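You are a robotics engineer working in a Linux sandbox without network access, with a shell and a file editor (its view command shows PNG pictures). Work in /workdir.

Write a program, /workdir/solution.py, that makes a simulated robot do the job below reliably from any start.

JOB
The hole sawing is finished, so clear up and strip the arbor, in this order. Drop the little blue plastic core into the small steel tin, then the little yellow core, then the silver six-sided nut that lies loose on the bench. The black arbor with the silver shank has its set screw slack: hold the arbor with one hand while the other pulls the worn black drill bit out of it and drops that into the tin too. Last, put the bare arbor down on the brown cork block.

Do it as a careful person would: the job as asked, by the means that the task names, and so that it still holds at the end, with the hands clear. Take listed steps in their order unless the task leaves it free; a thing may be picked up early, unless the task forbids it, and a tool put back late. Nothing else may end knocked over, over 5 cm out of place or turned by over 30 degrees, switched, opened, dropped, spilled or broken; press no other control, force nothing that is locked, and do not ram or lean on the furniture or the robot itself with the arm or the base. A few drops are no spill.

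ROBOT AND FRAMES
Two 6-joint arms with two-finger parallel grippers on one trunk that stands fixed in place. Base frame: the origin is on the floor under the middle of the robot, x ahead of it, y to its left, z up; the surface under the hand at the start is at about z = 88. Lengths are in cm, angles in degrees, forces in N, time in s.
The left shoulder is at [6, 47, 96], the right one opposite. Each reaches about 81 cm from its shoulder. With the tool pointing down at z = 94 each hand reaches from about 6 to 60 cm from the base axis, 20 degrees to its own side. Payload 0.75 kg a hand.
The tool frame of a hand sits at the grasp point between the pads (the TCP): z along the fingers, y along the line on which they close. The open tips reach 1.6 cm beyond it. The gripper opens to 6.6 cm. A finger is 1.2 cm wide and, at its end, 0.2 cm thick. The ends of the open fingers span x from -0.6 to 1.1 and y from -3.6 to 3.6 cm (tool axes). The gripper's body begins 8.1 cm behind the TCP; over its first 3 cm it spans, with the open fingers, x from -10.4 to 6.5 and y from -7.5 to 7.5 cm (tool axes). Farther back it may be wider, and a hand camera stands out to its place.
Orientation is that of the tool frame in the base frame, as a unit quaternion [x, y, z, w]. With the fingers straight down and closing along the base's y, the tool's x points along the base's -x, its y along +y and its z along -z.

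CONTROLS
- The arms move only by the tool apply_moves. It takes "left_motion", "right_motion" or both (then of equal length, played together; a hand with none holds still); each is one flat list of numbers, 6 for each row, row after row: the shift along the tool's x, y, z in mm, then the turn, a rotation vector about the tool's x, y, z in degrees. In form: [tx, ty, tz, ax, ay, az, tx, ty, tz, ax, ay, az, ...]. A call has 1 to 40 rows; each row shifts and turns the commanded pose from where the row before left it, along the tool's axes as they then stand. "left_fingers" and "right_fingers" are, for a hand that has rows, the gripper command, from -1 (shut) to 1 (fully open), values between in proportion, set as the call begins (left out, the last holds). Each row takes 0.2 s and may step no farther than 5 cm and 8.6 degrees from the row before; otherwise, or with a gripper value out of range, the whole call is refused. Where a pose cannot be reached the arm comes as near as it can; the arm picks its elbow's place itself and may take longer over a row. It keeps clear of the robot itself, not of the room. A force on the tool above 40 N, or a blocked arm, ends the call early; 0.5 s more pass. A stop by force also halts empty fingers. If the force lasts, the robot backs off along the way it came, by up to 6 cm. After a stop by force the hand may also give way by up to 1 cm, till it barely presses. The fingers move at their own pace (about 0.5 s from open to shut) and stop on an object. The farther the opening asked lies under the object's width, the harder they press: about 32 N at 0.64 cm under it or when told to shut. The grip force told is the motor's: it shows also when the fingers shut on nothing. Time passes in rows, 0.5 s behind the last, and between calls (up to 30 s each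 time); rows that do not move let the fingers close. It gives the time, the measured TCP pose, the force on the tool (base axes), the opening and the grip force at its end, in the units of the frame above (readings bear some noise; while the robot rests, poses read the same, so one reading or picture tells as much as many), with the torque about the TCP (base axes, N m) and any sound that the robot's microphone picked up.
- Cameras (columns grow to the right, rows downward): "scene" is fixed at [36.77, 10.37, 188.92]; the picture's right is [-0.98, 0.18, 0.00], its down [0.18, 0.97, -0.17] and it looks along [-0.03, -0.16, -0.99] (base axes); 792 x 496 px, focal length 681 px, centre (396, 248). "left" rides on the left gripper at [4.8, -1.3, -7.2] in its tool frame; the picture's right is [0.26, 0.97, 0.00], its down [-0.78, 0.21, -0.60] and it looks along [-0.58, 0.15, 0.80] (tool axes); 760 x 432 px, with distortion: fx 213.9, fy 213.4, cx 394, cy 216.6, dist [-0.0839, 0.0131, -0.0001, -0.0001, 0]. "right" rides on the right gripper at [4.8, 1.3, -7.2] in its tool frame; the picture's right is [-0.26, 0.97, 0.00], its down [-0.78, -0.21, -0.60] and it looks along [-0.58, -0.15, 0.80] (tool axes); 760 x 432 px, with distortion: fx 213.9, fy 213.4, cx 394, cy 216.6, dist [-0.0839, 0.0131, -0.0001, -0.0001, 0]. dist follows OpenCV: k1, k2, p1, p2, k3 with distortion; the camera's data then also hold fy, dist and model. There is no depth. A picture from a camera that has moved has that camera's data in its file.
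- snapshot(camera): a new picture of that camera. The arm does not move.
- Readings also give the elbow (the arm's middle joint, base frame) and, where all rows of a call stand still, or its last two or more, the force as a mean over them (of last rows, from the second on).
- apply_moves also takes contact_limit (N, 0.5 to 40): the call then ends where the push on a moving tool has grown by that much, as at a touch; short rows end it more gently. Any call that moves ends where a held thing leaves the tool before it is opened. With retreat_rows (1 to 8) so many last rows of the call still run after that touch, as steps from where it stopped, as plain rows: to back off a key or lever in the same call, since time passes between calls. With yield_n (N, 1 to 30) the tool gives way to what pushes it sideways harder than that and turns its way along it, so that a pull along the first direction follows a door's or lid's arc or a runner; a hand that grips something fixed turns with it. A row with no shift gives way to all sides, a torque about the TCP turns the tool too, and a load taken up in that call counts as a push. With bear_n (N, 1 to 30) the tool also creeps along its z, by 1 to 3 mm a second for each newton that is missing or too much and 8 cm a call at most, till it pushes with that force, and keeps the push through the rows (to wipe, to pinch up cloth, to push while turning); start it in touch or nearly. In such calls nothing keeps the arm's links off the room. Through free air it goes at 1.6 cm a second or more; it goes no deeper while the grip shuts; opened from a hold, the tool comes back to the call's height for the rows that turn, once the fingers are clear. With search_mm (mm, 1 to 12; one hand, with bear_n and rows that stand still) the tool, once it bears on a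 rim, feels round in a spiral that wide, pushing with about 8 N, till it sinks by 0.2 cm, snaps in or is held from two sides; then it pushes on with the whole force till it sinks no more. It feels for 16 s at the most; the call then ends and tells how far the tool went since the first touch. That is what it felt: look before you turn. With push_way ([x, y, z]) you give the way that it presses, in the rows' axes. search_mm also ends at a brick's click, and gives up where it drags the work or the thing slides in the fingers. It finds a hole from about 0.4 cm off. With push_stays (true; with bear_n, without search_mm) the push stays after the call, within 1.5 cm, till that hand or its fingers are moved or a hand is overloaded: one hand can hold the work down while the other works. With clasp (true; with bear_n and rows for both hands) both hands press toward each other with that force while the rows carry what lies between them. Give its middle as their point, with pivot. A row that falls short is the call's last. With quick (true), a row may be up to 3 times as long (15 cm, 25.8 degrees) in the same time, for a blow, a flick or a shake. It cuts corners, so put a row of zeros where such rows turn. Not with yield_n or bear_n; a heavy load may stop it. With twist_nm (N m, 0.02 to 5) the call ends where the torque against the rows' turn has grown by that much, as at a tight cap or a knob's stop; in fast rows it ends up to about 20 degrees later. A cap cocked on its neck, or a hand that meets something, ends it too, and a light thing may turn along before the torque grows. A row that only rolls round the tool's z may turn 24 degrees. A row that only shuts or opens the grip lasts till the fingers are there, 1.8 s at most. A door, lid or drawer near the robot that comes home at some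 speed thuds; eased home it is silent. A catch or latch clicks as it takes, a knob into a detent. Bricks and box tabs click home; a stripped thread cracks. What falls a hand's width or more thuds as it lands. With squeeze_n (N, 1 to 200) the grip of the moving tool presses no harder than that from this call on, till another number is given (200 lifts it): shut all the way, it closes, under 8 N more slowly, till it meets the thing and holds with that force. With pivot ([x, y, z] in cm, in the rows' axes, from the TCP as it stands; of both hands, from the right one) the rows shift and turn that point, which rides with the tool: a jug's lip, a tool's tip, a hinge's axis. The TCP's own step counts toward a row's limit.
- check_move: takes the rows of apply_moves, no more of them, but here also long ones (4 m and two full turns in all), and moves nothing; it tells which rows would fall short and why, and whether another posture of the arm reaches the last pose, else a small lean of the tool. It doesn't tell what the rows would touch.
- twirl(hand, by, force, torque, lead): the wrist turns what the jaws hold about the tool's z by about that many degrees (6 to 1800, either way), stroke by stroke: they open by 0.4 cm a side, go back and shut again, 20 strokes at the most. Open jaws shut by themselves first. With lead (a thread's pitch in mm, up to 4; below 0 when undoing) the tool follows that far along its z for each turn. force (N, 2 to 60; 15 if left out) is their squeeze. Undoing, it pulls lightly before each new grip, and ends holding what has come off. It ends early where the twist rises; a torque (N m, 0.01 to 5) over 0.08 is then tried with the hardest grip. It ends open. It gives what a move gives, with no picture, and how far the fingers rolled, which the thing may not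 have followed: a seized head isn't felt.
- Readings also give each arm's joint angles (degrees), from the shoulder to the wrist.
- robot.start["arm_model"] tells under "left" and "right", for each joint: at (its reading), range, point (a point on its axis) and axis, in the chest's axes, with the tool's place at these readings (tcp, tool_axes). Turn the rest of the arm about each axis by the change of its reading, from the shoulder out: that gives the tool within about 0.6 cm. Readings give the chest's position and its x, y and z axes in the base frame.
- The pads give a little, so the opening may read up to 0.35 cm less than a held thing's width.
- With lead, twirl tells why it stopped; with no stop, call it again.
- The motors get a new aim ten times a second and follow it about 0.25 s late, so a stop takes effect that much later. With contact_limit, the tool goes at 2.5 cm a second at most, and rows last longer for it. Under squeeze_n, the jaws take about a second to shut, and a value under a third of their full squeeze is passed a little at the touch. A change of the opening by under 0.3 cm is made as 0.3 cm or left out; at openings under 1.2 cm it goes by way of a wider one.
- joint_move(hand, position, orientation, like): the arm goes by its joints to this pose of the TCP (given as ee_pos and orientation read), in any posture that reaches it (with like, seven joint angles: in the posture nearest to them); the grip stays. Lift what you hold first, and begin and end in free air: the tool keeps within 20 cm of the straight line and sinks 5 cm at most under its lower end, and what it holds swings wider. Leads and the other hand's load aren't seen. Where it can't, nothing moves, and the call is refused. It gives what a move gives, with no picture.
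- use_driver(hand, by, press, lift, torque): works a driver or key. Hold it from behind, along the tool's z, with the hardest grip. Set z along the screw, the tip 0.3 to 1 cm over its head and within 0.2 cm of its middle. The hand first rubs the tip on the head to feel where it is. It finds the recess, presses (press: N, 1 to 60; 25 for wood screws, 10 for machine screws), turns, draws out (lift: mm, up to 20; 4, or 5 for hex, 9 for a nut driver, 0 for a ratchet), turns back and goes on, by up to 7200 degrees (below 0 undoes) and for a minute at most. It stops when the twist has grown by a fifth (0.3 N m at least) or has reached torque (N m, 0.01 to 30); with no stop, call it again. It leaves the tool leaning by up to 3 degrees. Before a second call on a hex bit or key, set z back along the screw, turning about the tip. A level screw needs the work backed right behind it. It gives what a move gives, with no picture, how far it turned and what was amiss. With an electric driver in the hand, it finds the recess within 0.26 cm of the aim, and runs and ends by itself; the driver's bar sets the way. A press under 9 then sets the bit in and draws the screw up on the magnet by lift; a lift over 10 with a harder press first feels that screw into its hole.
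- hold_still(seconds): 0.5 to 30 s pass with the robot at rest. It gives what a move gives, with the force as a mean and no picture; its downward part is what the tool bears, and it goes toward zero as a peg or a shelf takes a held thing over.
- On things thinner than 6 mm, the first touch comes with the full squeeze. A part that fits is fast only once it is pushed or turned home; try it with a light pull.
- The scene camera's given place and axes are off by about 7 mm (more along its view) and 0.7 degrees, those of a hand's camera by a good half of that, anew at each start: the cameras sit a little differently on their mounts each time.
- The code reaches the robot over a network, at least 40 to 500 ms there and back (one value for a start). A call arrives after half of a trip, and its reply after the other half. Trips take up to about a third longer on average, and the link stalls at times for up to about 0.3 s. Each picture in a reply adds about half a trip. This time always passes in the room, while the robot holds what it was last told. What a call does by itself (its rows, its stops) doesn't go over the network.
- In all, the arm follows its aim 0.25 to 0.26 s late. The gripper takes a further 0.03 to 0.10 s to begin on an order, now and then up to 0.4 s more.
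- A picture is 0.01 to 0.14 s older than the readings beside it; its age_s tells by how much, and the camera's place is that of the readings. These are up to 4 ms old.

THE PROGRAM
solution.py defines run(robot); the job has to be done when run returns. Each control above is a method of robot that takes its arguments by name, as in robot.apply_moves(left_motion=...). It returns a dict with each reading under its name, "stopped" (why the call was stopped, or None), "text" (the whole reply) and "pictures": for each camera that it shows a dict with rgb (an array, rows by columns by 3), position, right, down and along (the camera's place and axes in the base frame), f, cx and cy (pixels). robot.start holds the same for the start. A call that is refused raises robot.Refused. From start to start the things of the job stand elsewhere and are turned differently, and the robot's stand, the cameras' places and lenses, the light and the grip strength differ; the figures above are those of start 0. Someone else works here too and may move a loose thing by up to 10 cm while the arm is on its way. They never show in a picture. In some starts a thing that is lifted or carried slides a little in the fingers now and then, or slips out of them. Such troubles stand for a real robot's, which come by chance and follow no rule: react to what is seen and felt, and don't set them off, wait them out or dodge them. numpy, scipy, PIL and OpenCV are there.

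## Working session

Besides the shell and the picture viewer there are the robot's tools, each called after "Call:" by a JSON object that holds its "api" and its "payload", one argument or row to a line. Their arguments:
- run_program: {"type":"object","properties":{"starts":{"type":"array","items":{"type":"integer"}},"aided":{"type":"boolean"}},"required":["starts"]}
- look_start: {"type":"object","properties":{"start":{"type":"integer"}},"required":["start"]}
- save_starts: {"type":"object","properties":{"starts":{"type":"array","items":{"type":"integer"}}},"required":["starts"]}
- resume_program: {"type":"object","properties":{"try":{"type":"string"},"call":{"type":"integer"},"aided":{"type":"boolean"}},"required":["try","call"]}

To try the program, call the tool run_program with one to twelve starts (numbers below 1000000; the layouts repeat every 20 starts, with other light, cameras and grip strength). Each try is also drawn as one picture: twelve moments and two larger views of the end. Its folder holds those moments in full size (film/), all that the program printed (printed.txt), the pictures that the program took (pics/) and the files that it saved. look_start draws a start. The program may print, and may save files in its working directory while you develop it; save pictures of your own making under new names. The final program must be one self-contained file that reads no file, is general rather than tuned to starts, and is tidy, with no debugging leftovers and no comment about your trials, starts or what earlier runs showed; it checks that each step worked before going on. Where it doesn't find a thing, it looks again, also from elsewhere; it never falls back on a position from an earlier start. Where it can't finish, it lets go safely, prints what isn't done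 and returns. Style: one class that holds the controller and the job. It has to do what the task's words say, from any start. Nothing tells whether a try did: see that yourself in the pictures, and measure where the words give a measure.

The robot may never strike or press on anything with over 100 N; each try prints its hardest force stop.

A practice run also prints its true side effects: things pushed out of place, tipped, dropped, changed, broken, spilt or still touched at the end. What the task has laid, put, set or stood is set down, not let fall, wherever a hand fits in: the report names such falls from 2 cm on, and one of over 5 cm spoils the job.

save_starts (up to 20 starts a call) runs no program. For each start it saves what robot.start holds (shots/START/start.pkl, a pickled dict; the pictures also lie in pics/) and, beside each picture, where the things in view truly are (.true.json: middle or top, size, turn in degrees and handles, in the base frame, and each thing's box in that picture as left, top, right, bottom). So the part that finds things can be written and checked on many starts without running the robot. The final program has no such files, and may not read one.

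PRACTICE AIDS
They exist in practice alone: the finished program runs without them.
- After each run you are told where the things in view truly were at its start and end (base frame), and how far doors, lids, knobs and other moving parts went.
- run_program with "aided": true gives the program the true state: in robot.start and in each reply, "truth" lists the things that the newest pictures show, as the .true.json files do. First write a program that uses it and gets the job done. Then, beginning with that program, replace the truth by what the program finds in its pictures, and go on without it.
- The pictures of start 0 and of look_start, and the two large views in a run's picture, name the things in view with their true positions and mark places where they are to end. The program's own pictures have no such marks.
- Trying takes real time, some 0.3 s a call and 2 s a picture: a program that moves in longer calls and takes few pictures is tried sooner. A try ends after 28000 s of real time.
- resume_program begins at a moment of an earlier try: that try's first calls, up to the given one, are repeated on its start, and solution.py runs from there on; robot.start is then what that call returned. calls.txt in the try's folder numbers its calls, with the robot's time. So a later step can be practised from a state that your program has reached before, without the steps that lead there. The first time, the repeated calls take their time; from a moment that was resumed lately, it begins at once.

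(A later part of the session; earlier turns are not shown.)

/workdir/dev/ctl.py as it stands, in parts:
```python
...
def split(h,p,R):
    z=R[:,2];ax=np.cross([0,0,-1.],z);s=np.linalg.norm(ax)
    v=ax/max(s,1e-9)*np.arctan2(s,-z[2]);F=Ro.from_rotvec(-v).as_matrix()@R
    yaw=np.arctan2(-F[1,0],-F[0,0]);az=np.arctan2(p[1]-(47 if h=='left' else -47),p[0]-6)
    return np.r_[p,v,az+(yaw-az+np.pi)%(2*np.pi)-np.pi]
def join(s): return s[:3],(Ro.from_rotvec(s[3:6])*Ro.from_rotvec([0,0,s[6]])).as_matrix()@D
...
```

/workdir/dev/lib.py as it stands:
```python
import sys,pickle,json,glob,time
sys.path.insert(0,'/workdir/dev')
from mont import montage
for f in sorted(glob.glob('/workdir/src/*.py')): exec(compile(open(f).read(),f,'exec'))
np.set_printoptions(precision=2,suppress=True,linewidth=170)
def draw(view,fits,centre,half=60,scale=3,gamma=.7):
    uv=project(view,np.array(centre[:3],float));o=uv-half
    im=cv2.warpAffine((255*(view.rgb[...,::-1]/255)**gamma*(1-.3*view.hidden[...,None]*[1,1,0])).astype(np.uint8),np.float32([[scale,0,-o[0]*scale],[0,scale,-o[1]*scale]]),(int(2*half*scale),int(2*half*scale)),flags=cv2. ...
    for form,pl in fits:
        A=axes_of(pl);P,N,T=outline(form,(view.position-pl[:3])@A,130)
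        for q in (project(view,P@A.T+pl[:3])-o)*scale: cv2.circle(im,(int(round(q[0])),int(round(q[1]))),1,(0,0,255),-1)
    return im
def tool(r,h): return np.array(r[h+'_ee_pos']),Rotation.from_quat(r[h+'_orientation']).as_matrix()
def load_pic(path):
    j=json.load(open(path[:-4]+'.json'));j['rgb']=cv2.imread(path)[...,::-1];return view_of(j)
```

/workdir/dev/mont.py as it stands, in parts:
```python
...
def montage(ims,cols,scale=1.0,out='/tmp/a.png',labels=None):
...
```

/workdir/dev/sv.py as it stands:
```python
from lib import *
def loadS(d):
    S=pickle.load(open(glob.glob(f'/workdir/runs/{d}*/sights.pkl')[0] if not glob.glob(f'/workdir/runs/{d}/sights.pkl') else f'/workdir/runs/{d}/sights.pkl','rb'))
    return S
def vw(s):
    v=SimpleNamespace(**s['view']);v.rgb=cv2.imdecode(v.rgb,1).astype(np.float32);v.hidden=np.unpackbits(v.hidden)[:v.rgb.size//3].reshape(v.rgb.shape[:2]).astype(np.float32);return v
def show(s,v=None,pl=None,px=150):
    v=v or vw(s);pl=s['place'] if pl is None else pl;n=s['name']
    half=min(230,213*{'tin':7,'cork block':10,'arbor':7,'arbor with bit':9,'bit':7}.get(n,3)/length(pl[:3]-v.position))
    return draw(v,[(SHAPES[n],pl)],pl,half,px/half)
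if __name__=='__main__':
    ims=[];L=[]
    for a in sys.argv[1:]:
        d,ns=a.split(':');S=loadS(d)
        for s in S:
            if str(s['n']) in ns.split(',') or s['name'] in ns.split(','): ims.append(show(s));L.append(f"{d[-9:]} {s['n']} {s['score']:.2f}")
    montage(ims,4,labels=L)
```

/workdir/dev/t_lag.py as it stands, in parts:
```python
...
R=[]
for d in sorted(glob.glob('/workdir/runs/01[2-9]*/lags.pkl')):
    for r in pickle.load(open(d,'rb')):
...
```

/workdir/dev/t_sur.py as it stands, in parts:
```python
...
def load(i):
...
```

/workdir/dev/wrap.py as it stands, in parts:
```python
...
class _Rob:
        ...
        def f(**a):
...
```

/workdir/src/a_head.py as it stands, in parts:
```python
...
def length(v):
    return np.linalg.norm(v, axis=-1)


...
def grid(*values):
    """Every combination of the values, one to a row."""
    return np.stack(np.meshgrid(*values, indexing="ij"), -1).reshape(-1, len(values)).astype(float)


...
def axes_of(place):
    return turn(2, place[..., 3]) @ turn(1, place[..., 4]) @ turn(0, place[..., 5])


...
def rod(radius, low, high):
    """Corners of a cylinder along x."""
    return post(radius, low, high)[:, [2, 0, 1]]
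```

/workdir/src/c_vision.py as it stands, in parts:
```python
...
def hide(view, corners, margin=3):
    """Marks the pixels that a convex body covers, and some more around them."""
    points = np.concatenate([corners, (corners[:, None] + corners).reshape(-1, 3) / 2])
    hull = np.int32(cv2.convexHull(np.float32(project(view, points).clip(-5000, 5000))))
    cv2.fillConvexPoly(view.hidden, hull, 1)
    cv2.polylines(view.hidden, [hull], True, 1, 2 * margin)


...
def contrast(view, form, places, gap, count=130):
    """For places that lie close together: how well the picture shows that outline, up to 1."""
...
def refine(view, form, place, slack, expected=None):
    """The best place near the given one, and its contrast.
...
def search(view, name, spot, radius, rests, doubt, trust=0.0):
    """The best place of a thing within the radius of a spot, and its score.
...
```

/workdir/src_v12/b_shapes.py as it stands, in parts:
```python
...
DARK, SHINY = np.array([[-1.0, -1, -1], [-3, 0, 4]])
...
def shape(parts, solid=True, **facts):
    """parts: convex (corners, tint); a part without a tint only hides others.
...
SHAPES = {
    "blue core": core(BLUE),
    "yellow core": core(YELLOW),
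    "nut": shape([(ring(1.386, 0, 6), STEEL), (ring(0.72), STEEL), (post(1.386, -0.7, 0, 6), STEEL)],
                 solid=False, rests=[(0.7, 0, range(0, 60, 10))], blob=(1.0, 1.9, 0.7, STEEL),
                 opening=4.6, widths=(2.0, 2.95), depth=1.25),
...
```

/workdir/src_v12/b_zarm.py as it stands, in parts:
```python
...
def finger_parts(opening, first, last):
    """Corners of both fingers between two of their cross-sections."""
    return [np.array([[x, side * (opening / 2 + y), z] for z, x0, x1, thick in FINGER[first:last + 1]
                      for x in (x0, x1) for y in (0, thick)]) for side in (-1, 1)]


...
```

```bash
cd /workdir && python3 dev/summ.py 015_start5[1347] | cut -c1-200; echo; grep -h -B3 -A1 "lost sight of the tin" runs/015_start55/dev.txt | cut -c1-170|head -8; grep -A6 "FORCED SLIP arbor" runs/015_start55/dev.txt | cut -c1-170; echo; grep -B4 "lost sight of the yellow\|not close on the bit" runs/015_start52/dev.txt | cut -c1-170 | head -24;  awk '/FORCED SLIP arbor/{f=1} f' runs/015_start52/dev.txt | grep "arbor\|STOP\|->" | cut -c1-160 | head -48
```

```text
015_start51 end t=301 calls 163  F34 bit r0.5 z3.5 arbor r0.4 z2.8 relays 0 min {'blue ': 0.76, 'tin': 0.65, 'yelloe': 0.73, 'nut': 0.75, 'arbor': 0.62, 'arbor bit': 0.73, 'cork ': 0.71}
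  18 best_release right   -> [61.3 -8.3 95.3] yaw 20 lean 55 strain 0.11 crowd 1.51
  32 best_grip right yellow core   -> [45.7 11.9 89.9] yaw 45 lean 45 strain 1.30 crowd 3.61
  34 best_grip right yellow core   -> [45.3 12.3 89.2] yaw 45 lean 45 strain 1.41 crowd 4.03
  47 best_release right   -> [62.4 -9.5 95.4] yaw 50 lean 55 strain 0.03 crowd 1.28
  !! follow the right hand has lost sight of the tin | 55 sight tin 0.67 like 0.89 [ 59.8 -10.2  93.7   0.    6.5  -2.4] d [-1.6 -3.2  0.6] err [-1.9 -2.3 -0.4]
  55 best_release right   -> [60.8 -8.2 94.5] yaw 10 lean 60 strain 0.00 crowd 1.40
  FORCED SLIP bit right [44.73, -3.35, 94.7] 0.47
  STOP 126 forced slip
  !! draw_bit forced slip | STOP 126 forced slip
015_start53 end t=330 calls 224  F27 bit r1.4 z5.0 arbor r0.4 z2.8 relays 2 min {'blue ': 0.81, 'tin': 0.68, 'yelloe': 0.8, 'nut': 0.71, 'arbor': 0.56, 'arbor bit': 0.58, 'bit': 0.7, 'cork ': 0.77}
  FORCED SLIP arbor left [39.74, -3.2, 95.12] 0.0
  STOP 141 forced slip
  !! draw_bit forced slip | STOP 141 forced slip
015_start54 end t=244 calls 151  F29 bit r0.5 z3.5 arbor r0.4 z2.9 relays 0 min {'blue ': 0.73, 'tin': 0.67, 'yelloe': 0.0, 'nut': 0.71, 'arbor': 0.71, 'arbor bit': 0.56, 'cork ': 0.76}
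  !! confirm the right hand does not see the yellow core where it was |    34 sight yellow core 0.00 like 0.00 [42.6 -2.5 88.9  0.  
  63 best_grip right nut   -> [24.4 10.2 89.6] yaw 112 lean 30 strain 0.04 crowd 2.87
  65 best_grip right nut   -> [24.3 10.2 89.3] yaw 107 lean 25 strain 0.12 crowd 3.08
  FORCED SLIP bit right [37.33, -14.95, 92.75] 0.27
  STOP 117 forced slip
  !! draw_bit forced slip | STOP 117 forced slip
015_start57 end t=351 calls 208  F27 bit r0.9 z3.5 arbor r0.2 z2.8 relays 1 min {'blue ': 0.77, 'tin': 0.71, 'yelloe': 0.78, 'nut': 0.73, 'arbor': 0.67, 'arbor bit': 0.58, 'bit': 0.02, 'cork ': 0.74}
  89 best_grip left arbor   -> [45.3  5.7 90.1] yaw -89 lean 30 strain 0.00 crowd 2.72
  91 best_grip left arbor   -> [44.8  5.9 89.3] yaw -90 lean 30 strain 0.00 crowd 2.72
  FORCED SLIP arbor left [37.99, 5.51, 95.1] 0.0
  STOP 117 forced slip
  !! draw_bit forced slip | STOP 117 forced slip
  !! confirm the right hand does not see the bit where it was |    139 sight bit 0.25 like 0.33 [38.  -0.  88.4 92.1  1.5  0
  !! confirm the right hand does not see the bit where it was |    144 sight bit 0.02 like 0.02 [38.9  0.8 88.3 90.3  0.8  0

   47 sight tin 0.88 like 1.00 [ 61.4 -16.4  93.9   0.    1.7   0.3] d [-0.4 -0.5 -0.1] err [ 0.  -0.2 -0.1]
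   50 sight tin 0.91 like 1.00 [ 61.3 -16.4  93.8  -0.    2.    0.2] d [-0.1  0.1 -0.1] err [-0.1 -0.2 -0.2]
   52 sight tin 0.74 like 0.98 [ 58.4 -16.6  94.3  -0.    4.4  -4.3] d [-3.  -0.2  0.4] err [-3.  -0.4  0.3]
!! follow the right hand has lost sight of the tin
52 t=109 drop_in_tin right Fmax 22
FORCED SLIP arbor left [38.3, 14.77, 95.53] 0.0
STOP 149 forced slip
!! drop_in_tin the left hand is empty
150 t=309 drop_in_tin right Fmax 13
152 t=315 best_release right Fmax 12
   -> [ 61.7 -17.1  97.6] yaw -0 lean 60 strain 0.00 crowd 0.00
FORCED SLIP bit right [49.26, -17.44, 100.28] 0.0

   35 sight yellow core 0.84 like 1.00 [25.2 -1.5 89.1  0.  -0.8  0.8] d [-0.  -0.4  0.1] err [-0.9  0.2  0.1]
35 t=74 best_grip right yellow core Fmax 20
   -> [25.4 -1.5 90.1] yaw 0 lean 10 strain 0.00 crowd 0.00
   38 sight yellow core 0.01 like 0.00 [25.1 -2.5 89.2  0.   0.3  0.5] d [-0.1 -0.9  0.1] err [-1.3 -6.1  0.2]
!! follow the right hand has lost sight of the yellow core
--
   115 sight arbor with bit 0.67 like 1.00 [ 41.9  -2.6  95.9 -92.6  -4.9  -0.2] d [1.7 1.  1.9] err [ 0.9 -0.1  0.8]
   117 sight arbor with bit 0.69 like 1.00 [ 41.7  -2.9  96.1 -93.6  -4.5  -0.4] d [-0.2 -0.3  0.2] err [ 0.7 -0.4  1. ]
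   120 sight arbor with bit 0.71 like 1.00 [ 41.7  -3.1  96.2 -93.5  -4.3   1.2] d [ 0.  -0.2  0.1] err [ 0.7 -0.6  1. ]
122 t=246 take_hold right bit Fmax 28
!! take_hold the fingers did not close on the bit
--
   161 sight bit 0.48 like 1.00 [ 45.  -30.8  88.6 140.3  -0.3  -0.1] d [ 0.1 -0.1 -0. ] err [-1.4  0.3  0.3]
161 t=344 touch right Fmax 7
   at [ 43.1 -28.8  89.9] w 3.19 [ 42.8 -28.9  89.8]
166 t=352 take_hold right bit Fmax 13
!! take_hold the fingers did not close on the bit
FORCED SLIP arbor left [33.21, 6.77, 94.72] 0.0
STOP 141 forced slip
   -> [ 49.7 -25.6  97.3] yaw 50 lean 55 strain 0.00 crowd 0.00
STOP 147 forced slip
   -> [ 43.3 -28.9  89.3] yaw -40 lean 30 strain 0.00 crowd 3.61
   -> [ 42.4 -28.4  90.1] yaw -40 lean 30 strain 0.00 crowd 4.41
   -> [ 42.2 -29.1  89.5] yaw -39 lean 40 strain 0.00 crowd 3.80
   -> [ 41.8 -29.1  89.4] yaw -42 lean 40 strain 0.00 crowd 4.84
   -> [ 47.6 -24.5  98. ] yaw 120 lean -30 strain 0.00 crowd 0.00
197 t=417 survey arbor Fmax 12
   198 all arbor [('0.75', [35, 24]), ('0.18', [20, -1]), ('0.17', [20, 2]), ('0.15', [20, 33])] err [-1.4 -0.6  0.1]
198 t=417 survey arbor Fmax 0
   199 all arbor [('0.75', [35, 24]), ('0.18', [20, 3]), ('0.17', [21, -27]), ('0.16', [21, -19])] err [-1.5 -0.6  0.1]
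199 t=417 pick left arbor Fmax 0
199 t=417 best_grip left arbor Fmax 0
   -> [34.6 24.6 93. ] yaw -33 lean -0 strain 0.00 crowd 1.38
   201 sight arbor 0.41 like 1.00 [ 36.2  26.4  92.  142.6 -12.1  -0.1] d [ 2.2  1.3 -0.6] err [0.1 1.5 2.6]
!! confirm the left hand does not see the arbor where it was
201 t=430 survey arbor Fmax 16
   204 all arbor [('0.75', [35, 24]), ('0.18', [20, 2]), ('0.17', [21, -27]), ('0.15', [21, -16])] err [-1.5 -0.6  0.1]
204 t=436 survey arbor Fmax 15
   205 all arbor [('0.75', [35, 24]), ('0.18', [20, 1]), ('0.17', [21, -27]), ('0.17', [21, -18])] err [-1.5 -0.6  0.1]
205 t=436 pick left arbor Fmax 0
205 t=436 best_grip left arbor Fmax 0
   -> [34.4 24.7 93.1] yaw -33 lean 20 strain 0.00 crowd 1.66
   207 sight arbor 0.41 like 0.96 [ 34.6  26.8  92.5 145.8 -13.    0.1] d [0.6 1.8 0. ] err [-1.5  1.9  3.1]
!! confirm the left hand does not see the arbor where it was
207 t=445 survey arbor Fmax 6
   210 all arbor [('0.75', [35, 24]), ('0.18', [20, 1]), ('0.17', [21, -27]), ('0.15', [21, -16])] err [-1.5 -0.6  0.1]
210 t=451 survey arbor Fmax 12
   211 all arbor [('0.75', [35, 24]), ('0.18', [20, 2]), ('0.17', [21, -27]), ('0.15', [21, -16])] err [-1.5 -0.6  0.1]
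211 t=451 pick left arbor Fmax 0
211 t=451 best_grip left arbor Fmax 0
   -> [34.6 24.6 93. ] yaw -33 lean -0 strain 0.00 crowd 1.38
   213 sight arbor 0.43 like 1.00 [ 36.3  26.3  92.  142.6 -11.7  -0.3] d [ 2.2  1.3 -0.5] err [0.2 1.4 2.6]
213 t=460 best_grip left arbor Fmax 16
   -> [36.8 25.9 92.5] yaw -37 lean -0 strain 0.00 crowd 2.86
   215 sight arbor 0.50 like 1.00 [ 36.1  26.3  91.3 142.2 -11.8   0.6] d [-0.2 -0.  -0.8] err [0.  1.4 1.9]
   218 sight arbor 0.44 like 1.00 [ 35.9  26.   90.7 143.   -9.    1. ] d [-0.2 -0.3 -0.6] err [-0.1  1.1  1.3]
STOP 220 stopped in row 2 (left hand): the force on the tool passed its limit at 40 N (the readings are from after the stop); the commanded pose is now the meas
221 t=472 survey arbor Fmax 27
   224 all arbor [('0.61', [34, 23]), ('0.17', [20, 1]), ('0.17', [21, -25]), ('0.15', [20, 34])] err [-1.5 -0.8  0.2]
224 t=478 survey arbor Fmax 10
   225 all arbor [('0.61', [34, 23]), ('0.17', [20, 2]), ('0.17', [21, -25]), ('0.15', [21, -16])] err [-1.5 -0.8  0.2]
225 t=478 pick left arbor Fmax 0
225 t=478 best_grip left arbor Fmax 0
   -> [35.3 25.5 89.9] yaw -28 lean -10 strain 0.00 crowd 5.18
   227 sight arbor 0.57 like 1.00 [ 35.6  25.3  89.2 149.1  -7.7  -0. ] d [ 0.9 -0.6 -0.3] err [ 0.3  1.2 -0.1]
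```

```bash
cd /workdir && export OMP_NUM_THREADS=1; python3 - <<'E'
import sys; sys.path.insert(0,'dev')
from sv import *
ims=[];L=[]
for d,ns in (('015_start51',(55,)),('015_start55',(52,)),('015_start52',(120,161,201,227)),('015_start57',(139,))):
  for s in loadS(d):
    if s['n'] in ns: ims.append(show(s));L.append(f"{d[-2:]} {s['n']} {s['score']:.2f}")
d='015_start52'
fs=sorted(glob.glob(f'runs/{d}/pics/*scene.png'),key=lambda x:int(x.split('/')[-1].split('_')[0]))
print([f.split('/')[-1][:3] for f in fs])
v=load_pic([f for f in fs if int(f.split('/')[-1][:3])>225][0]);ims.append(draw(v,[],np.array([36,24,89]),60,2.5,.9));L.append('scene')
montage(ims,4,labels=L)
E
sed -n '/^11[4-9]/,/^13[6]/p' runs/015_start52/moves.txt | cut -c1-150 | head -16; grep -A12 "122 t=246" runs/015_start52/dev.txt | cut -c1-150
```

```text
['000', '007', '008', '041', '042', '052', '087', '088', '117', '118', '181', '203', '231', '232', '233', '238', '239', '244', '245', '258', '259', '269', '270', '279', '280', '291', '292', '303', '304', '313', '314', '330', '331', '341', '342', '358', '359', '371', '372', '382', '383']
114 right goal [ 39.5 -15.3 100.7] off [0.1, -0.08, 0.3] ang 0.7 cmd [0.5 0.2 0.7] F [-10.3  -5.3  -0.8] w 6.58 
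116 right goal [ 41.4 -11.7  99.2] off [0.06, 0.1, 0.01] ang 0.3 cmd [0.2 0.3 0.6] F [-10.   -9.1   0. ] w 3.17 
118 right goal [ 41.2 -10.6  97.7] off [-0.12, -0.11, -0.25] ang 0.9 cmd [-0.2  0.2  0.2] F [ 2.  -0.6  6. ] w 3.17 
119 right goal [ 41.2 -10.6  97.7] off [-0.07, 0.12, -0.14] ang 0.4 cmd [-0.1  0.1  1.3] F [8.9 5.7 1.4] w 3.17 
121 right goal [41.3 -9.6 96.4] off [0.21, 0.13, 0.19] ang 0.6 cmd [0.2 0.3 0.8] F [-11.6  -8.9   0.7] w 3.17 
122 right goal [41.3 -9.6 96.4] off [-0.26, 0.06, -0.28] ang 0.9 cmd [-0.2 -0.1  0.4] F [3.1 1.2 4.2] w 3.17 
125 right goal [ 12. -24. 106.] off [-0.34, -0.1, 0.15] ang 0.5 cmd [ 0.1 -0.1  0.9] F [ 1.4  2.7 -7.9] w 3.22 
127 left goal [34.1  3.1 94.2] off [0.35, -0.05, -0.23] ang 0.6 cmd [ 0.  -0.3  1. ] F [-13.2  10.5  -3.6] w 2.35 
128 right goal [ 25.3  -5.4 100.1] off [-0.1, 0.09, 0.21] ang 0.1 cmd [0.3 0.2 0.7] F [ -5.3 -12.5  -0.5] w 6.6 
130 right goal [27.4 -3.9 98.4] off [-0.01, -0.07, -0.06] ang 0.3 cmd [0.3 0.3 0.7] F [-3.8 -9.6  1.1] w 3.19 
132 right goal [28.5 -3.2 97.2] off [0.3, 0.09, 0.04] ang 0.2 cmd [-0.   0.2  0.7] F [ -5.4 -12.7  -0.2] w 3.19 
133 right goal [28.5 -3.2 97.2] off [0.22, -0.11, -0.29] ang 0.4 cmd [-0.1 -0.1  1.1] F [2.7 8.6 2.6] w 3.19 
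135 right goal [29.6 -2.4 96. ] off [-0.38, -0.16, 0.08] ang 0.4 cmd [0.4 0.4 0.6] F [ -5.  -12.2   0.9] w 3.19 
136 right goal [29.6 -2.4 96. ] off [0.14, 0.17, 0.04] ang 0.3 cmd [0.2 0.2 0.6] F [-3.8 -6.3  3. ] w 3.19 
122 t=246 take_hold right bit Fmax 28
!! take_hold the fingers did not close on the bit
124 t=249 grip_bit Fmax 11
126 t=259 free_spot left Fmax 9
   -> [34.1  3.1 94.2] yaw -138 lean 40 strain 0.00 crowd 0.00
   129 sight arbor with bit 0.63 like 1.00 [  34.5    1.8   94.5 -141.2  -11.2    0.1] d [ 0.5 -0.8  1. ] err [-0.2 -0.8 -0.6]
   131 sight arbor with bit 0.63 like 1.00 [  34.4    1.6   94.8 -141.1  -11.3   -0. ] d [-0.1 -0.2  0.4] err [-0.3 -1.  -0.3]
   134 sight arbor with bit 0.65 like 1.00 [  34.5    1.7   94.8 -141.   -12.4    1.3] d [0.1 0.  0. ] err [-0.3 -0.9 -0.3]
136 t=281 take_hold right bit Fmax 17
   at [29.8 -2.2 96. ] w 0.43 [1.6 0.  1.9]
137 t=283 draw_bit Fmax 12
138 t=286 drop_in_tin right Fmax 16
138 t=286 free_spot left Fmax 0
```

View /tmp/a.png

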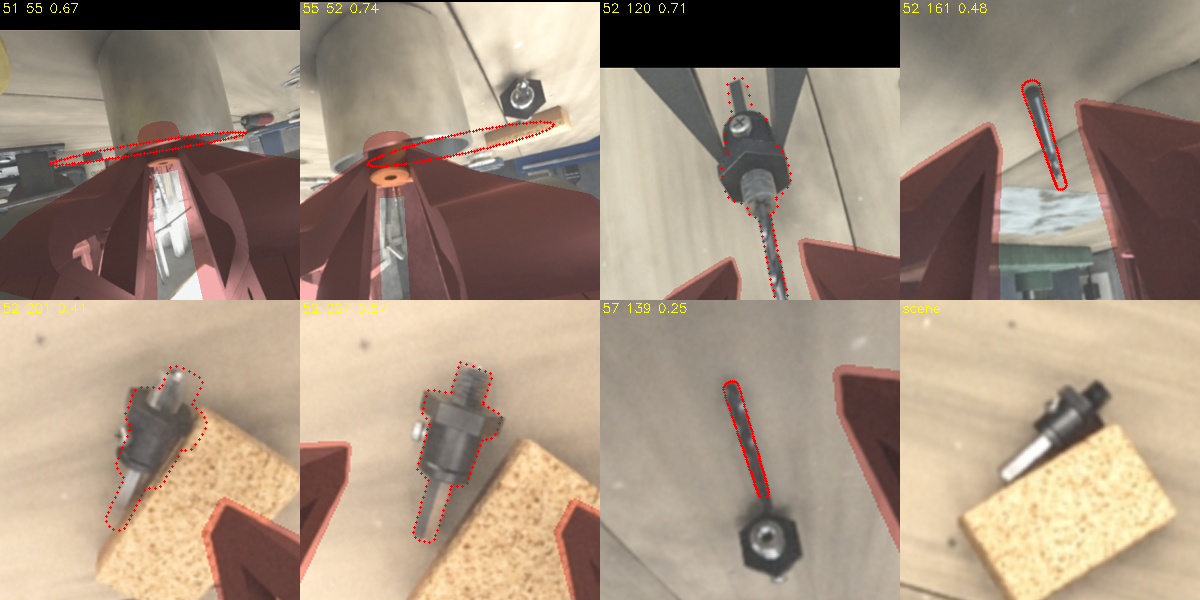

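```bash
cd /workdir && export OMP_NUM_THREADS=1; cat > dev/t_elev.py <<'E'
from sv import *
rows=[]
for d in sorted(glob.glob('/workdir/runs/01*')):
    S=pickle.load(open(d+'/sights.pkl','rb'))
    for s in S:
        if s['name']=='tin' and s['radius']<2:
            e=s['view']['position']-s['spot'][:3]
            rows.append((np.degrees(np.arctan2(e[2],length(e[:2]))),e[2],length(e[:2]),length((s['place']-s['spot'])[:2]),abs(s['place'][2]-s['spot'][2]),s['score']))
R=np.array(rows)
for lo,hi in ((-20,5),(5,10),(10,15),(15,20),(20,25),(25,30),(30,40),(40,55),(55,90)):
    r=R[(R[:,0]>=lo)&(R[:,0]<hi)]
    if len(r): print(lo,hi,len(r),'dxy med/90/max',np.percentile(r[:,3],[50,90,100]),'dz',np.percentile(r[:,4],[50,100]),'score min',r[:,5].min().round(2))
E
python3 dev/t_elev.py; cat > dev/t_awb.py <<'E'
from sv import *
import re
from multiprocessing import Pool
cv2.setNumThreads(1)
def one(d):
    S=pickle.load(open(d+'/sights.pkl','rb'));txt=open(d+'/dev.txt').read();out=[]
    for s in S:
        if s['name']!='arbor with bit' or s['radius']<2: continue
        m=re.search(rf" {s['n']} sight arbor with bit.*err \[(.*?)\]",txt)
        if not m: continue
        true=s['place'][:3]-np.array(m[1].split(),float)
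        v=vw(s);h,p,y=s['rests'][0];res=[]
        for dh in (-1.2,0,1.2):
            pl,sc=search(v,s['name'],s['spot'],2.5,[(h+dh,p,y)],0.8,0);res.append((sc,pl))
        b=max(res,key=lambda r:r[0])
        out.append(f"{d[-11:]} old {s['score']:.2f} {(s['place'][:3]-true).round(1)} p{s['place'][4]:.0f} | best {b[0]:.2f} {(b[1][:3]-true).round(1)} p{b[1][4]:.0f} | "+' '.join(f'{r[0]:.2f}/{r[1][2]-true[2]:.1f}' for r in res)+f' spot {(s["spot"][:3]-true).round(1)}')
    return out
if __name__=='__main__':
    for o in Pool(2).map(one,sorted(glob.glob('/workdir/runs/01[2-5]*'))): print('\n'.join(o))
E
python3 dev/t_awb.py
```

```text
-20 5 1 dxy med/90/max [0.47 0.47 0.47] dz [0.05 0.05] score min 0.66
5 10 3 dxy med/90/max [2.27 3.33 3.59] dz [0.27 0.61] score min 0.6
10 15 6 dxy med/90/max [0.1  1.62 2.96] dz [0.07 0.42] score min 0.74
15 20 16 dxy med/90/max [0.31 0.83 1.12] dz [0.05 0.29] score min 0.57
20 25 28 dxy med/90/max [0.31 0.55 1.25] dz [0.11 0.6 ] score min 0.74
25 30 21 dxy med/90/max [0.3  0.44 0.51] dz [0.07 0.33] score min 0.75
30 40 62 dxy med/90/max [0.28 0.7  1.77] dz [0.12 0.96] score min 0.6
40 55 89 dxy med/90/max [0.17 0.38 1.13] dz [0.08 0.56] score min 0.63
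55 90 57 dxy med/90/max [0.16 0.29 1.54] dz [0.12 0.8 ] score min 0.07
012_start14 old 0.56 [ 0.  -0.7 -0.4] p-14 | best 0.58 [-0.1 -0.5 -0.7] p-13 | 0.58/-0.7 0.57/-0.4 0.55/0.0 spot [ 0.5 -0.6  1.3]
012_start21 old 0.71 [ 0.8 -0.2  1. ] p-8 | best 0.71 [ 0.8 -0.2  1. ] p-8 | 0.70/0.9 0.71/1.0 0.71/1.2 spot [-0.1 -0.7  0.5]
012_start22 old 0.64 [ 0.1 -0.3 -0.8] p-10 | best 0.64 [ 0.1 -0.3 -0.8] p-9 | 0.63/-1.2 0.64/-0.8 0.64/-0.7 spot [-0.2 -0.7 -0.5]
012_start23 old 0.62 [-0.6 -0.4 -0.8] p-12 | best 0.62 [-0.6 -0.4 -0.8] p-12 | 0.61/-1.1 0.62/-0.8 0.62/-0.3 spot [ 0.3 -0.2 -0. ]
012_start31 old 0.69 [-1.  -0.7 -1.2] p-10 | best 0.70 [-1.  -0.5 -1.4] p-9 | 0.70/-1.4 0.70/-1.1 0.70/-1.0 spot [-0.3 -0.6 -0.9]
012_start35 old 0.74 [-0.1 -0.3 -0.5] p-10 | best 0.75 [-0.1 -0.4 -0.3] p-11 | 0.74/-0.7 0.74/-0.5 0.75/-0.3 spot [-0.3 -0.7 -0.5]
013_start40 old 0.59 [ 0.2 -0.4 -0.3] p-10 | best 0.60 [ 0.2 -0.6 -0.1] p-11 | 0.58/-0.7 0.59/-0.3 0.60/-0.1 spot [-0.3 -0.9 -0.5]
013_start41 old 0.61 [0.6 0.1 0.7] p-8 | best 0.60 [ 0.6 -0.2  1.1] p-10 | 0.59/0.5 0.60/0.7 0.60/1.1 spot [ 0.  -0.8  0.7]
013_start42 old 0.55 [ 0.7  0.  -1.3] p-11 | best 0.56 [ 0.5  0.4 -1.8] p-9 | 0.56/-1.8 0.55/-1.3 0.54/-0.9 spot [ 0.1 -0.9 -0.4]
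013_start43 old 0.63 [-0.8 -0.3 -0.5] p-11 | best 0.63 [-0.8 -0.3 -0.5] p-11 | 0.62/-0.8 0.63/-0.5 0.63/-0.2 spot [ 0.4 -0.1 -0.1]
013_start44 old 0.68 [0.5 0.  0.3] p-9 | best 0.70 [ 0.5 -0.2  0.6] p-10 | 0.63/-0.2 0.68/0.2 0.70/0.6 spot [-0.3 -0.7 -1. ]
014_start45 old 0.61 [ 0.  -1.8 -0.2] p-16 | best 0.64 [-0.2 -1.6 -0.7] p-13 | 0.64/-0.7 0.61/-0.2 0.42/2.1 spot [ 0.3 -0.7  1.8]
014_start46 old 0.62 [-0.2 -0.4  0.4] p-10 | best 0.62 [-0.2 -0.4  0.4] p-10 | 0.62/0.2 0.62/0.4 0.61/0.6 spot [ 0.6 -0.2  0.5]
014_start46 old 0.61 [-0.2 -0.5  0.9] p-10 | best 0.62 [ 0.1 -0.6  1.2] p-11 | 0.59/0.3 0.61/0.8 0.62/1.2 spot [0.9 0.  0.1]
014_start47 old 0.72 [ 0.6 -0.1  0.7] p-6 | best 0.72 [ 0.6 -0.1  0.7] p-6 | 0.58/-0.5 0.72/0.7 0.72/1.0 spot [-0.2 -1.1 -0.3]
014_start47 old 0.57 [-0.6 -0.6 -1. ] p-7 | best 0.59 [-0.8 -0.8 -0.5] p-8 | 0.56/-1.4 0.57/-1.0 0.59/-0.5 spot [-0.8 -1.1 -0.9]
014_start48 old 0.50 [ 0.4 -0.4  0.2] p-10 | best 0.50 [ 0.4 -0.4  0.2] p-10 | 0.48/-0.0 0.50/0.2 0.49/0.5 spot [ 0.1 -0.9  0.2]
014_start49 old 0.61 [-0.3 -0.5  0. ] p-10 | best 0.61 [-0.4 -0.3 -0.3] p-9 | 0.61/-0.3 0.61/-0.0 0.60/0.3 spot [ 0.5 -0.5  0.3]
014_start49 old 0.69 [ 0.  -0.6  0.3] p-7 | best 0.69 [ 0.1 -0.7  0.5] p-8 | 0.68/-0.0 0.69/0.3 0.69/0.5 spot [ 0.6 -0.5 -0.3]
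014_start50 old 0.71 [ 0.4 -0.2  0.6] p-9 | best 0.72 [ 0.4 -0.5  1. ] p-10 | 0.54/-0.7 0.71/0.6 0.72/1.0 spot [-0.2 -0.7 -0.5]
015_start51 old 0.73 [-0.9 -0.9 -1.2] p-11 | best 0.75 [-0.9 -1.1 -1. ] p-12 | 0.71/-1.5 0.73/-1.2 0.75/-1.0 spot [-0.1 -0.5 -1. ]
015_start52 old 0.67 [ 0.9 -0.1  0.8] p-5 | best 0.67 [ 0.9 -0.3  1.1] p-6 | 0.51/-0.8 0.66/0.8 0.67/1.1 spot [-0.8 -1.1 -1.1]
015_start52 old 0.63 [-0.2 -0.8 -0.6] p-11 | best 0.63 [-0.3 -0.9 -0.4] p-12 | 0.57/-1.0 0.63/-0.6 0.63/-0.4 spot [-0.7  0.  -1.6]
015_start53 old 0.58 [ 0.4 -0.1  0. ] p-10 | best 0.58 [ 0.4 -0.1 -0. ] p-10 | 0.57/-0.2 0.58/-0.0 0.57/0.4 spot [ 0.2 -0.6  0.2]
015_start54 old 0.56 [ 0.2 -0.7 -0.2] p-14 | best 0.59 [ 0.1 -0.3 -0.8] p-12 | 0.59/-0.8 0.55/-0.3 0.39/1.8 spot [ 0.5 -0.9  1.1]
015_start55 old 0.59 [ 0.3 -0.4 -0.3] p-9 | best 0.59 [ 0.3 -0.4 -0.3] p-9 | 0.56/-0.7 0.59/-0.3 0.59/-0.0 spot [ 0.1 -0.8 -0.5]
015_start57 old 0.58 [-0.1  0.   0.8] p-7 | best 0.60 [-0.1 -0.2  1. ] p-8 | 0.45/-0.7 0.57/0.8 0.60/1.0 spot [-0.1 -0.9 -0.6]
```

```bash
cd /workdir && export OMP_NUM_THREADS=1; python3 - <<'E'
import sys; sys.path.insert(0,'dev')
from sv import *
ims=[];L=[]
for d,k in (('015_start52',2),('015_start52',5),('013_start42',2),('014_start48',2),('012_start35',2),('015_start57',2)):
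    S=[s for s in loadS(d) if s['name']=='arbor with bit'];s=S[k];v=vw(s)
    c=s['place'][:3]+1.5*axes_of(s['place'])[:,0]
    ims.append(draw(v,[(SHAPES[s['name']],s['place'])],c,105,2.05,.6));L.append(f"{d[-2:]} {s['n']} {s['score']:.2f}")
montage(ims,3,labels=L)
E
grep -h -A1 "take_hold right bit" runs/01*/dev.txt | grep " at " | awk -F'w ' '{printf "%s; ", substr($2,1,4)}'
```

```text
0.28; 0.44; 0.23; 0.48; 0.27; 0.24; 0.45; 0.31; 0.46; 0.3 ; 0.29; 0.47; 0.44; 0.24; 0.46; 0.47; 0.41; 0.24; 0.47; 0.18; 0.43; 0.35; 0.44; 0.48; 0.45; 0.45; 0.24; 0.44; 0.23; 0.47; 0.47; 0.49; 0.47; 0.47; 0.43; 0.47; 0.43; 0.47; 0.45; 0.45; 0.47; 0.43; 0.48; 0.42; 0.48; 0.46; 0.32; 0.44; 0.3 ; 0.46; 
```

View /tmp/a.png

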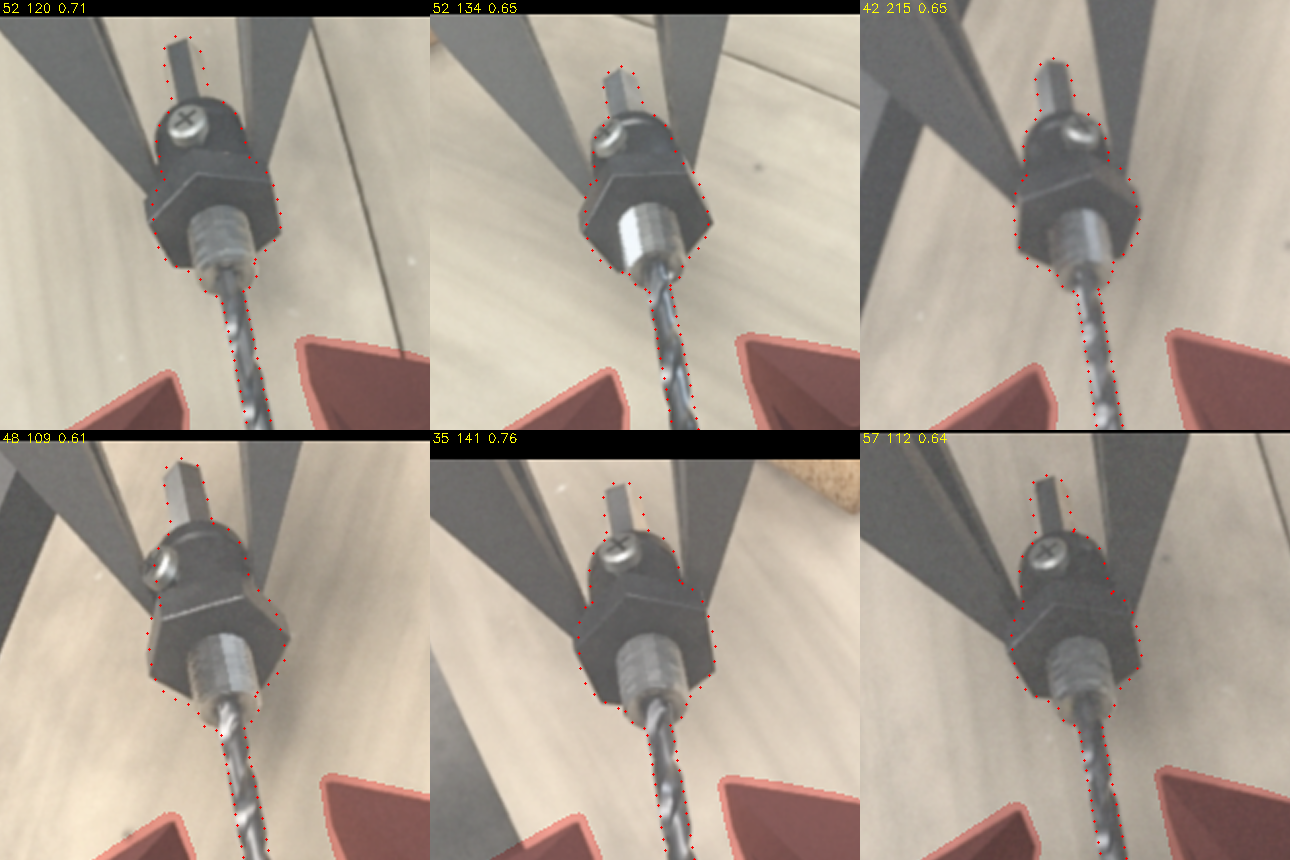

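```bash
cd /workdir && python3 - <<'E'
import glob,re,numpy as np
rows=[]
for d in sorted(glob.glob('runs/01*')):
    L=open(d+'/dev.txt').read().split('\n')
    for i,l in enumerate(L):
        if 'take_hold right bit' in l and 'arbor with bit' in L[i-1]:
            m=re.search(r'like \S+ \[(.*?)\].*err \[(.*?)\]',L[i-1]);pl=np.array(m[1].split(),float);e=np.array(m[2].split(),float)
            w=re.search(r' w (\S+) \[(.*)\]',L[i+1])
            rows.append((float(w[1]) if w else 0,d[5:],pl[4].round(),e,w[2] if w else ''))
for r in sorted(rows,key=lambda r:r[0]): print(*r)
E
grep -n "^12[2-4] " runs/015_start52/calls.txt; ls runs/015_start52/pics | sed -n 1,3p
```

```text
0 015_start52 -4.0 [ 0.7 -0.6  1. ] 
0.18 012_start35 -12.0 [-0.2 -0.4 -0.2]  1.9 -0.   1.6
0.23 010_start5 -8.0 [-1.  -0.6 -0.9] 2.  0.  1.7
0.23 014_start48 -6.0 [ 0.3 -0.4 -0. ] 2.  0.  1.8
0.24 010_start8 -9.0 [ 0.1 -0.4 -0. ] 2.1 0.  1.9
0.24 011_start19 -7.0 [ 0.1 -0.2  0. ] 1.9 0.  1.8
0.24 012_start23 -12.0 [-0.7 -0.4 -0.5] 1.9 0.  2. 
0.24 014_start46 -10.0 [ 0.3 -0.6  0.7]  1.9 -0.   1.9
0.27 010_start7 -8.0 [ 0.8 -0.8  0.7] 1.9 0.  1.8
0.28 010_start1 -6.0 [ 0.8 -0.4  0.8]  1.9 -0.   1.9
0.29 011_start15 -5.0 [ 0.  -0.5 -0.4] 2.1 0.  1.8
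0.3 011_start14 -11.0 [-0.1 -0.4 -0.6]  1.7 -0.   1.8
0.3 015_start57 -8.0 [ 0.1 -0.6  1. ]  2. -0.  2.
0.31 011_start12 -7.0 [ 0.8 -0.6  1. ] 1.9 0.  1.8
0.32 015_start55 -9.0 [ 0.3 -0.4 -0.3]  2.  -0.   1.9
0.35 013_start41 -8.0 [ 0.5 -0.3  0.6] 1.8 0.  1.9
0.41 012_start22 -9.0 [-0.4 -0.  -0.8] 1.9 0.  1.8
0.42 015_start53 -11.0 [ 0.3 -0.3  0.1]  1.9 -0.   1.9
0.43 013_start40 -10.0 [-0.1 -0.4 -0.1] 1.9 0.  2. 
0.43 015_start52 -12.0 [-0.3 -0.9 -0.3] 1.6 0.  1.9
0.44 010_start10 -8.0 [ 0.6 -0.8  0.7] 1.9 0.  1.8
0.44 011_start18 -10.0 [-0.1 -0.4  0.2]  1.8 -0.   2.1
0.44 013_start42 -11.0 [ 0.1  0.2 -1.2]  1.7 -0.   1.9
0.44 014_start47 -8.0 [-0.4 -0.8 -0.5] 1.9 0.  2. 
0.45 010_start9 -10.0 [-0.1 -0.6  0.2] 1.9 0.  1.9
0.45 013_start44 -10.0 [ 0.4 -0.4  0.5] 1.9 0.  2. 
0.45 014_start45 -13.0 [-0.5 -1.1 -0.9]  1.7 -0.   2.2
0.45 014_start49 -9.0 [ 0.3 -0.7  0.5]  1.8 -0.   1.9
0.45 014_start50 -11.0 [ 0.5 -0.7  0.7] 1.9 0.  2.2
0.46 011_start13 -7.0 [ 0.2 -0.4  0.5] 1.9 0.  1.9
0.46 012_start14 -12.0 [-0.1 -0.4 -0.5]  1.6 -0.   2.1
0.46 015_start54 -12.0 [ 0.  -0.3 -0.4]  1.7 -0.   2.1
0.47 011_start16 -9.0 [-0.5 -0.6 -0.1]  1.9 -0.   1.9
0.47 012_start21 -8.0 [ 0.6 -0.5  1. ] 1.9 0.  1.9
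0.47 012_start31 -11.0 [-0.8 -0.6 -0.9]  1.7 -0.   2.1
0.47 015_start51 -12.0 [-0.8 -0.7 -0.9]  1.8 -0.   2. 
0.48 010_start6 -11.0 [ 0.1 -0.8  0.5] 2. 0. 2.
0.48 013_start43 -13.0 [-0.7 -0.3 -0.2] 1.6 0.  2. 
122:122 245.8 s apply_moves
123:123 247.5 s apply_moves
124:124 249.2 s apply_moves
000_left.json
000_left.png
000_right.json
```

```bash
cd /workdir && export OMP_NUM_THREADS=1; python3 - <<'E'
import sys; sys.path.insert(0,'dev')
from sv import *
ims=[];L=[]
for d,w in (('012_start35',.18),('014_start46',.24),('011_start19',.24),('010_start7',.27),('012_start31',.47),('015_start51',.47),('013_start43',.48),('012_start21',.47)):
    S=loadS(d);i=max(k for k,s in enumerate(S) if s['name']=='arbor with bit')
    s=[s for s in S[i:] if s['name']=='tin'][0];v=vw(s)
    im=(255*(v.rgb[...,::-1]/255)**.5).astype(np.uint8)[40:400,340:520]
    ims.append(cv2.resize(im,None,fx=1.7,fy=1.7,interpolation=cv2.INTER_CUBIC)[:,:]);L.append(f"{d[-2:]} w{w}")
montage(ims,4,labels=L)
E
python3 -c "
import json
for t in json.load(open('/workdir/shots/0/pics/000_scene.true.json')) if 1 else 0:
    print(t) if 'arbor' in str(t) or 'bit' in str(t) else 0
" 2>&1 | cut -c1-260 | head
```

```text
(no output)
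```

View /tmp/a.png

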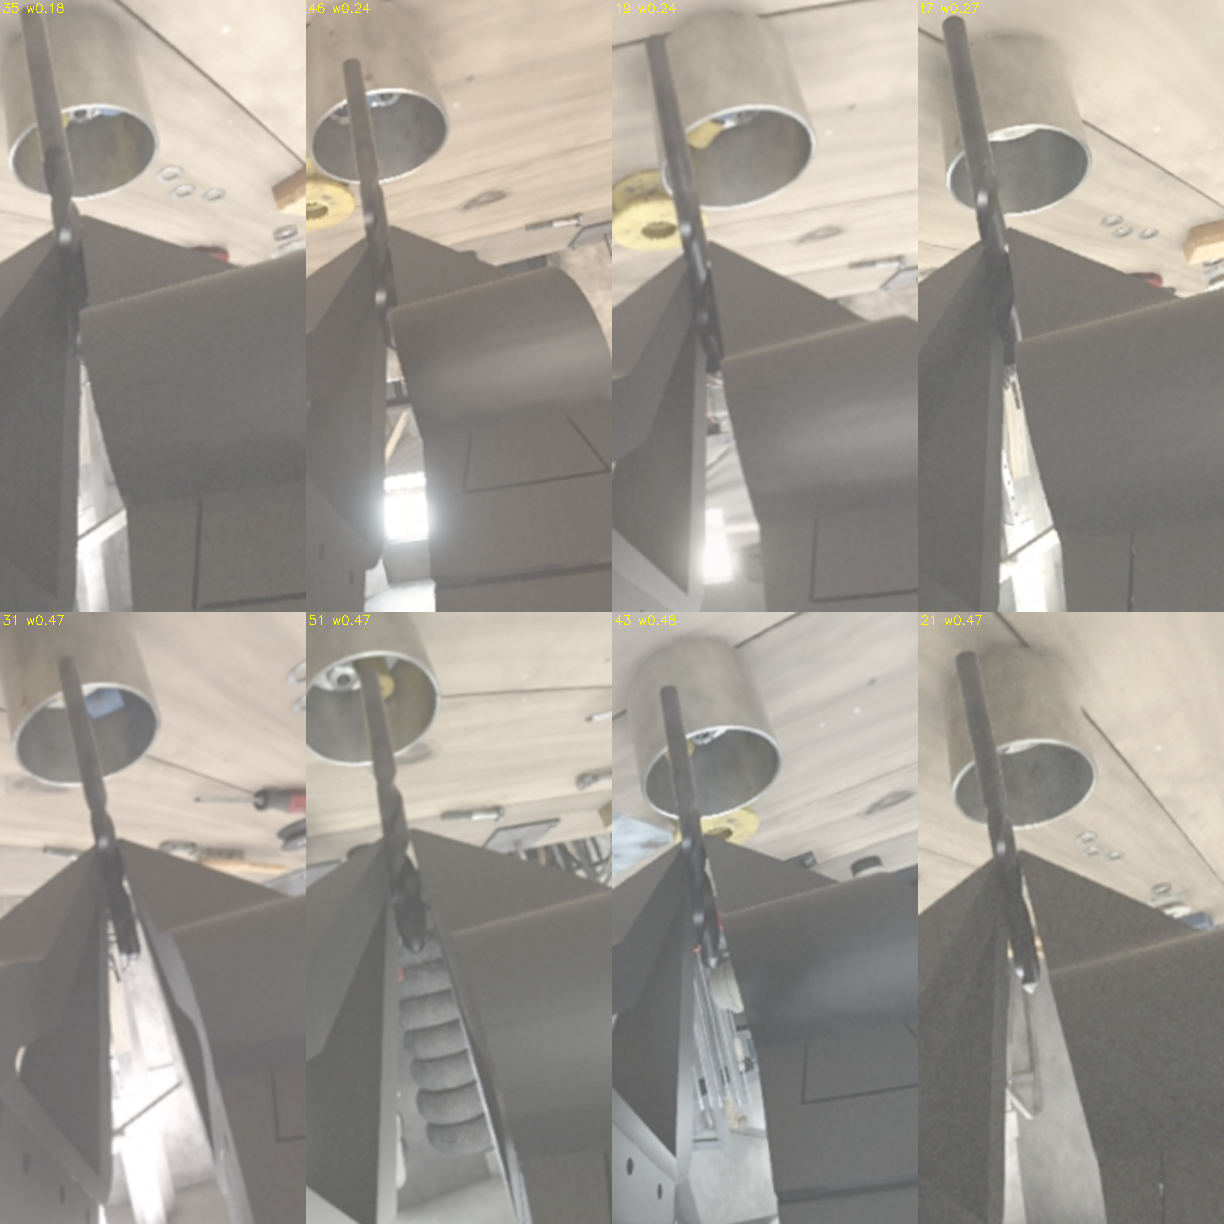

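```bash
cd /workdir && export OMP_NUM_THREADS=1; cat > dev/t_held.py <<'E'
from sv import *
import re
from multiprocessing import Pool
cv2.setNumThreads(1)
def one(d):
    S=pickle.load(open(d+'/sights.pkl','rb'));
    if not glob.glob(d+'/lags.pkl'): return
    G=pickle.load(open(d+'/lags.pkl','rb'));txt=open(d+'/dev.txt').read()
    i=[k for k,s in enumerate(S) if s['name']=='arbor with bit']
    if not i or re.search('FORCED SLIP (bit|arbor)',txt[txt.rindex('take_hold right bit')-200:]) or ' sight bit' in txt: return
    w=float(re.findall(r'take_hold right bit.*\n.* w (\S+)',txt)[-1])
    s=[s for s in S[i[-1]:] if s['name']=='tin'][0];v=vw(s)
    g=[g for g in G if g['n']<=s['n'] and g['side']=='right'][-1]
    own=SimpleNamespace(**vars(v));own.position=(v.position-g['p'])@g['A'];own.axes=g['A'].T@v.axes;own.hidden=np.zeros_like(v.hidden)
    for part in finger_parts(w,0,3): hide(own,part,1)
    form=shape([(rod(0.3,0,8.8),DARK)])
    # origin = far end; x toward the fingers
    P=grid(np.arange(3,7.1,.25),[-.15,0,.15],np.arange(1,7,.25),[180],[30,34,38,42,46,50,54],[0])
    sc=np.concatenate([contrast(own,form,P[(P[:,4]==a)&(abs(P[:,2]-z)<.55)],0.12,200) for a in np.unique(P[:,4]) for z in (1.4,2.4,3.4,4.4,5.4,6.4)])
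    Q=np.concatenate([P[(P[:,4]==a)&(abs(P[:,2]-z)<.55)] for a in np.unique(P[:,4]) for z in (1.4,2.4,3.4,4.4,5.4,6.4)])
    pl=Q[np.argmax(sc)];pl,c=refine(own,form,pl,np.array([1,.1,1,0.5,6,0]))
    a=axes_of(pl)[:,0];t=(0.3-pl[0])/a[0]
    return w,d[-11:],round(float(c),2),pl.round(1)[[0,1,2,4]],'z at pad %.1f, along %.1f'%(pl[2]+t*a[2],t),'fit pitch %.0f'%S[i[-1]]['place'][4]
if __name__=='__main__':
    for o in sorted([o for o in Pool(2).map(one,sorted(glob.glob('/workdir/runs/01*'))) if o],key=lambda o:o[0]): print(*o)
E
python3 dev/t_held.py
```

```text
0.18 012_start35 0.43 [ 5.4 -0.2  5.9 48.2] z at pad 0.1, along 7.7 fit pitch -12
0.24 012_start23 0.49 [ 4.8 -0.1  4.7 49.4] z at pad -0.6, along 6.9 fit pitch -12
0.24 014_start46 0.52 [ 4.8 -0.2  6.3 52.6] z at pad 0.4, along 7.4 fit pitch -10
0.35 013_start41 0.55 [ 5.3 -0.2  5.6 45.5] z at pad 0.5, along 7.2 fit pitch -8
0.41 012_start22 0.46 [ 5.2 -0.2  4.7 42.1] z at pad 0.3, along 6.6 fit pitch -9
0.43 013_start40 0.57 [ 5.  -0.2  6.6 52.4] z at pad 0.5, along 7.7 fit pitch -10
0.44 013_start42 0.62 [ 4.6 -0.2  7.  53.7] z at pad 1.1, along 7.3 fit pitch -11
0.45 013_start44 0.55 [ 5.3 -0.2  6.  44.5] z at pad 1.1, along 7.0 fit pitch -10
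0.45 014_start45 0.54 [ 2.6 -0.1  5.8 54.6] z at pad 2.5, along 4.0 fit pitch -13
0.46 012_start14 0.66 [ 4.4 -0.2  5.9 49.9] z at pad 1.0, along 6.4 fit pitch -12
0.47 012_start21 0.44 [ 5.3 -0.2  6.1 44.9] z at pad 1.1, along 7.1 fit pitch -8
0.47 012_start31 0.53 [ 5.  -0.2  6.5 44.4] z at pad 1.9, along 6.6 fit pitch -11
0.48 013_start43 0.48 [ 4.2 -0.2  6.9 55.1] z at pad 1.3, along 6.9 fit pitch -13
```

```bash
cd /workdir && cat > solution.py <<'E'
def run(robot):
    print(robot.start["right_width"], robot.start["right_finger_force"])
    robot.snapshot(camera="right"); robot.snapshot(camera="left")
E
```

```text
(no output)
```

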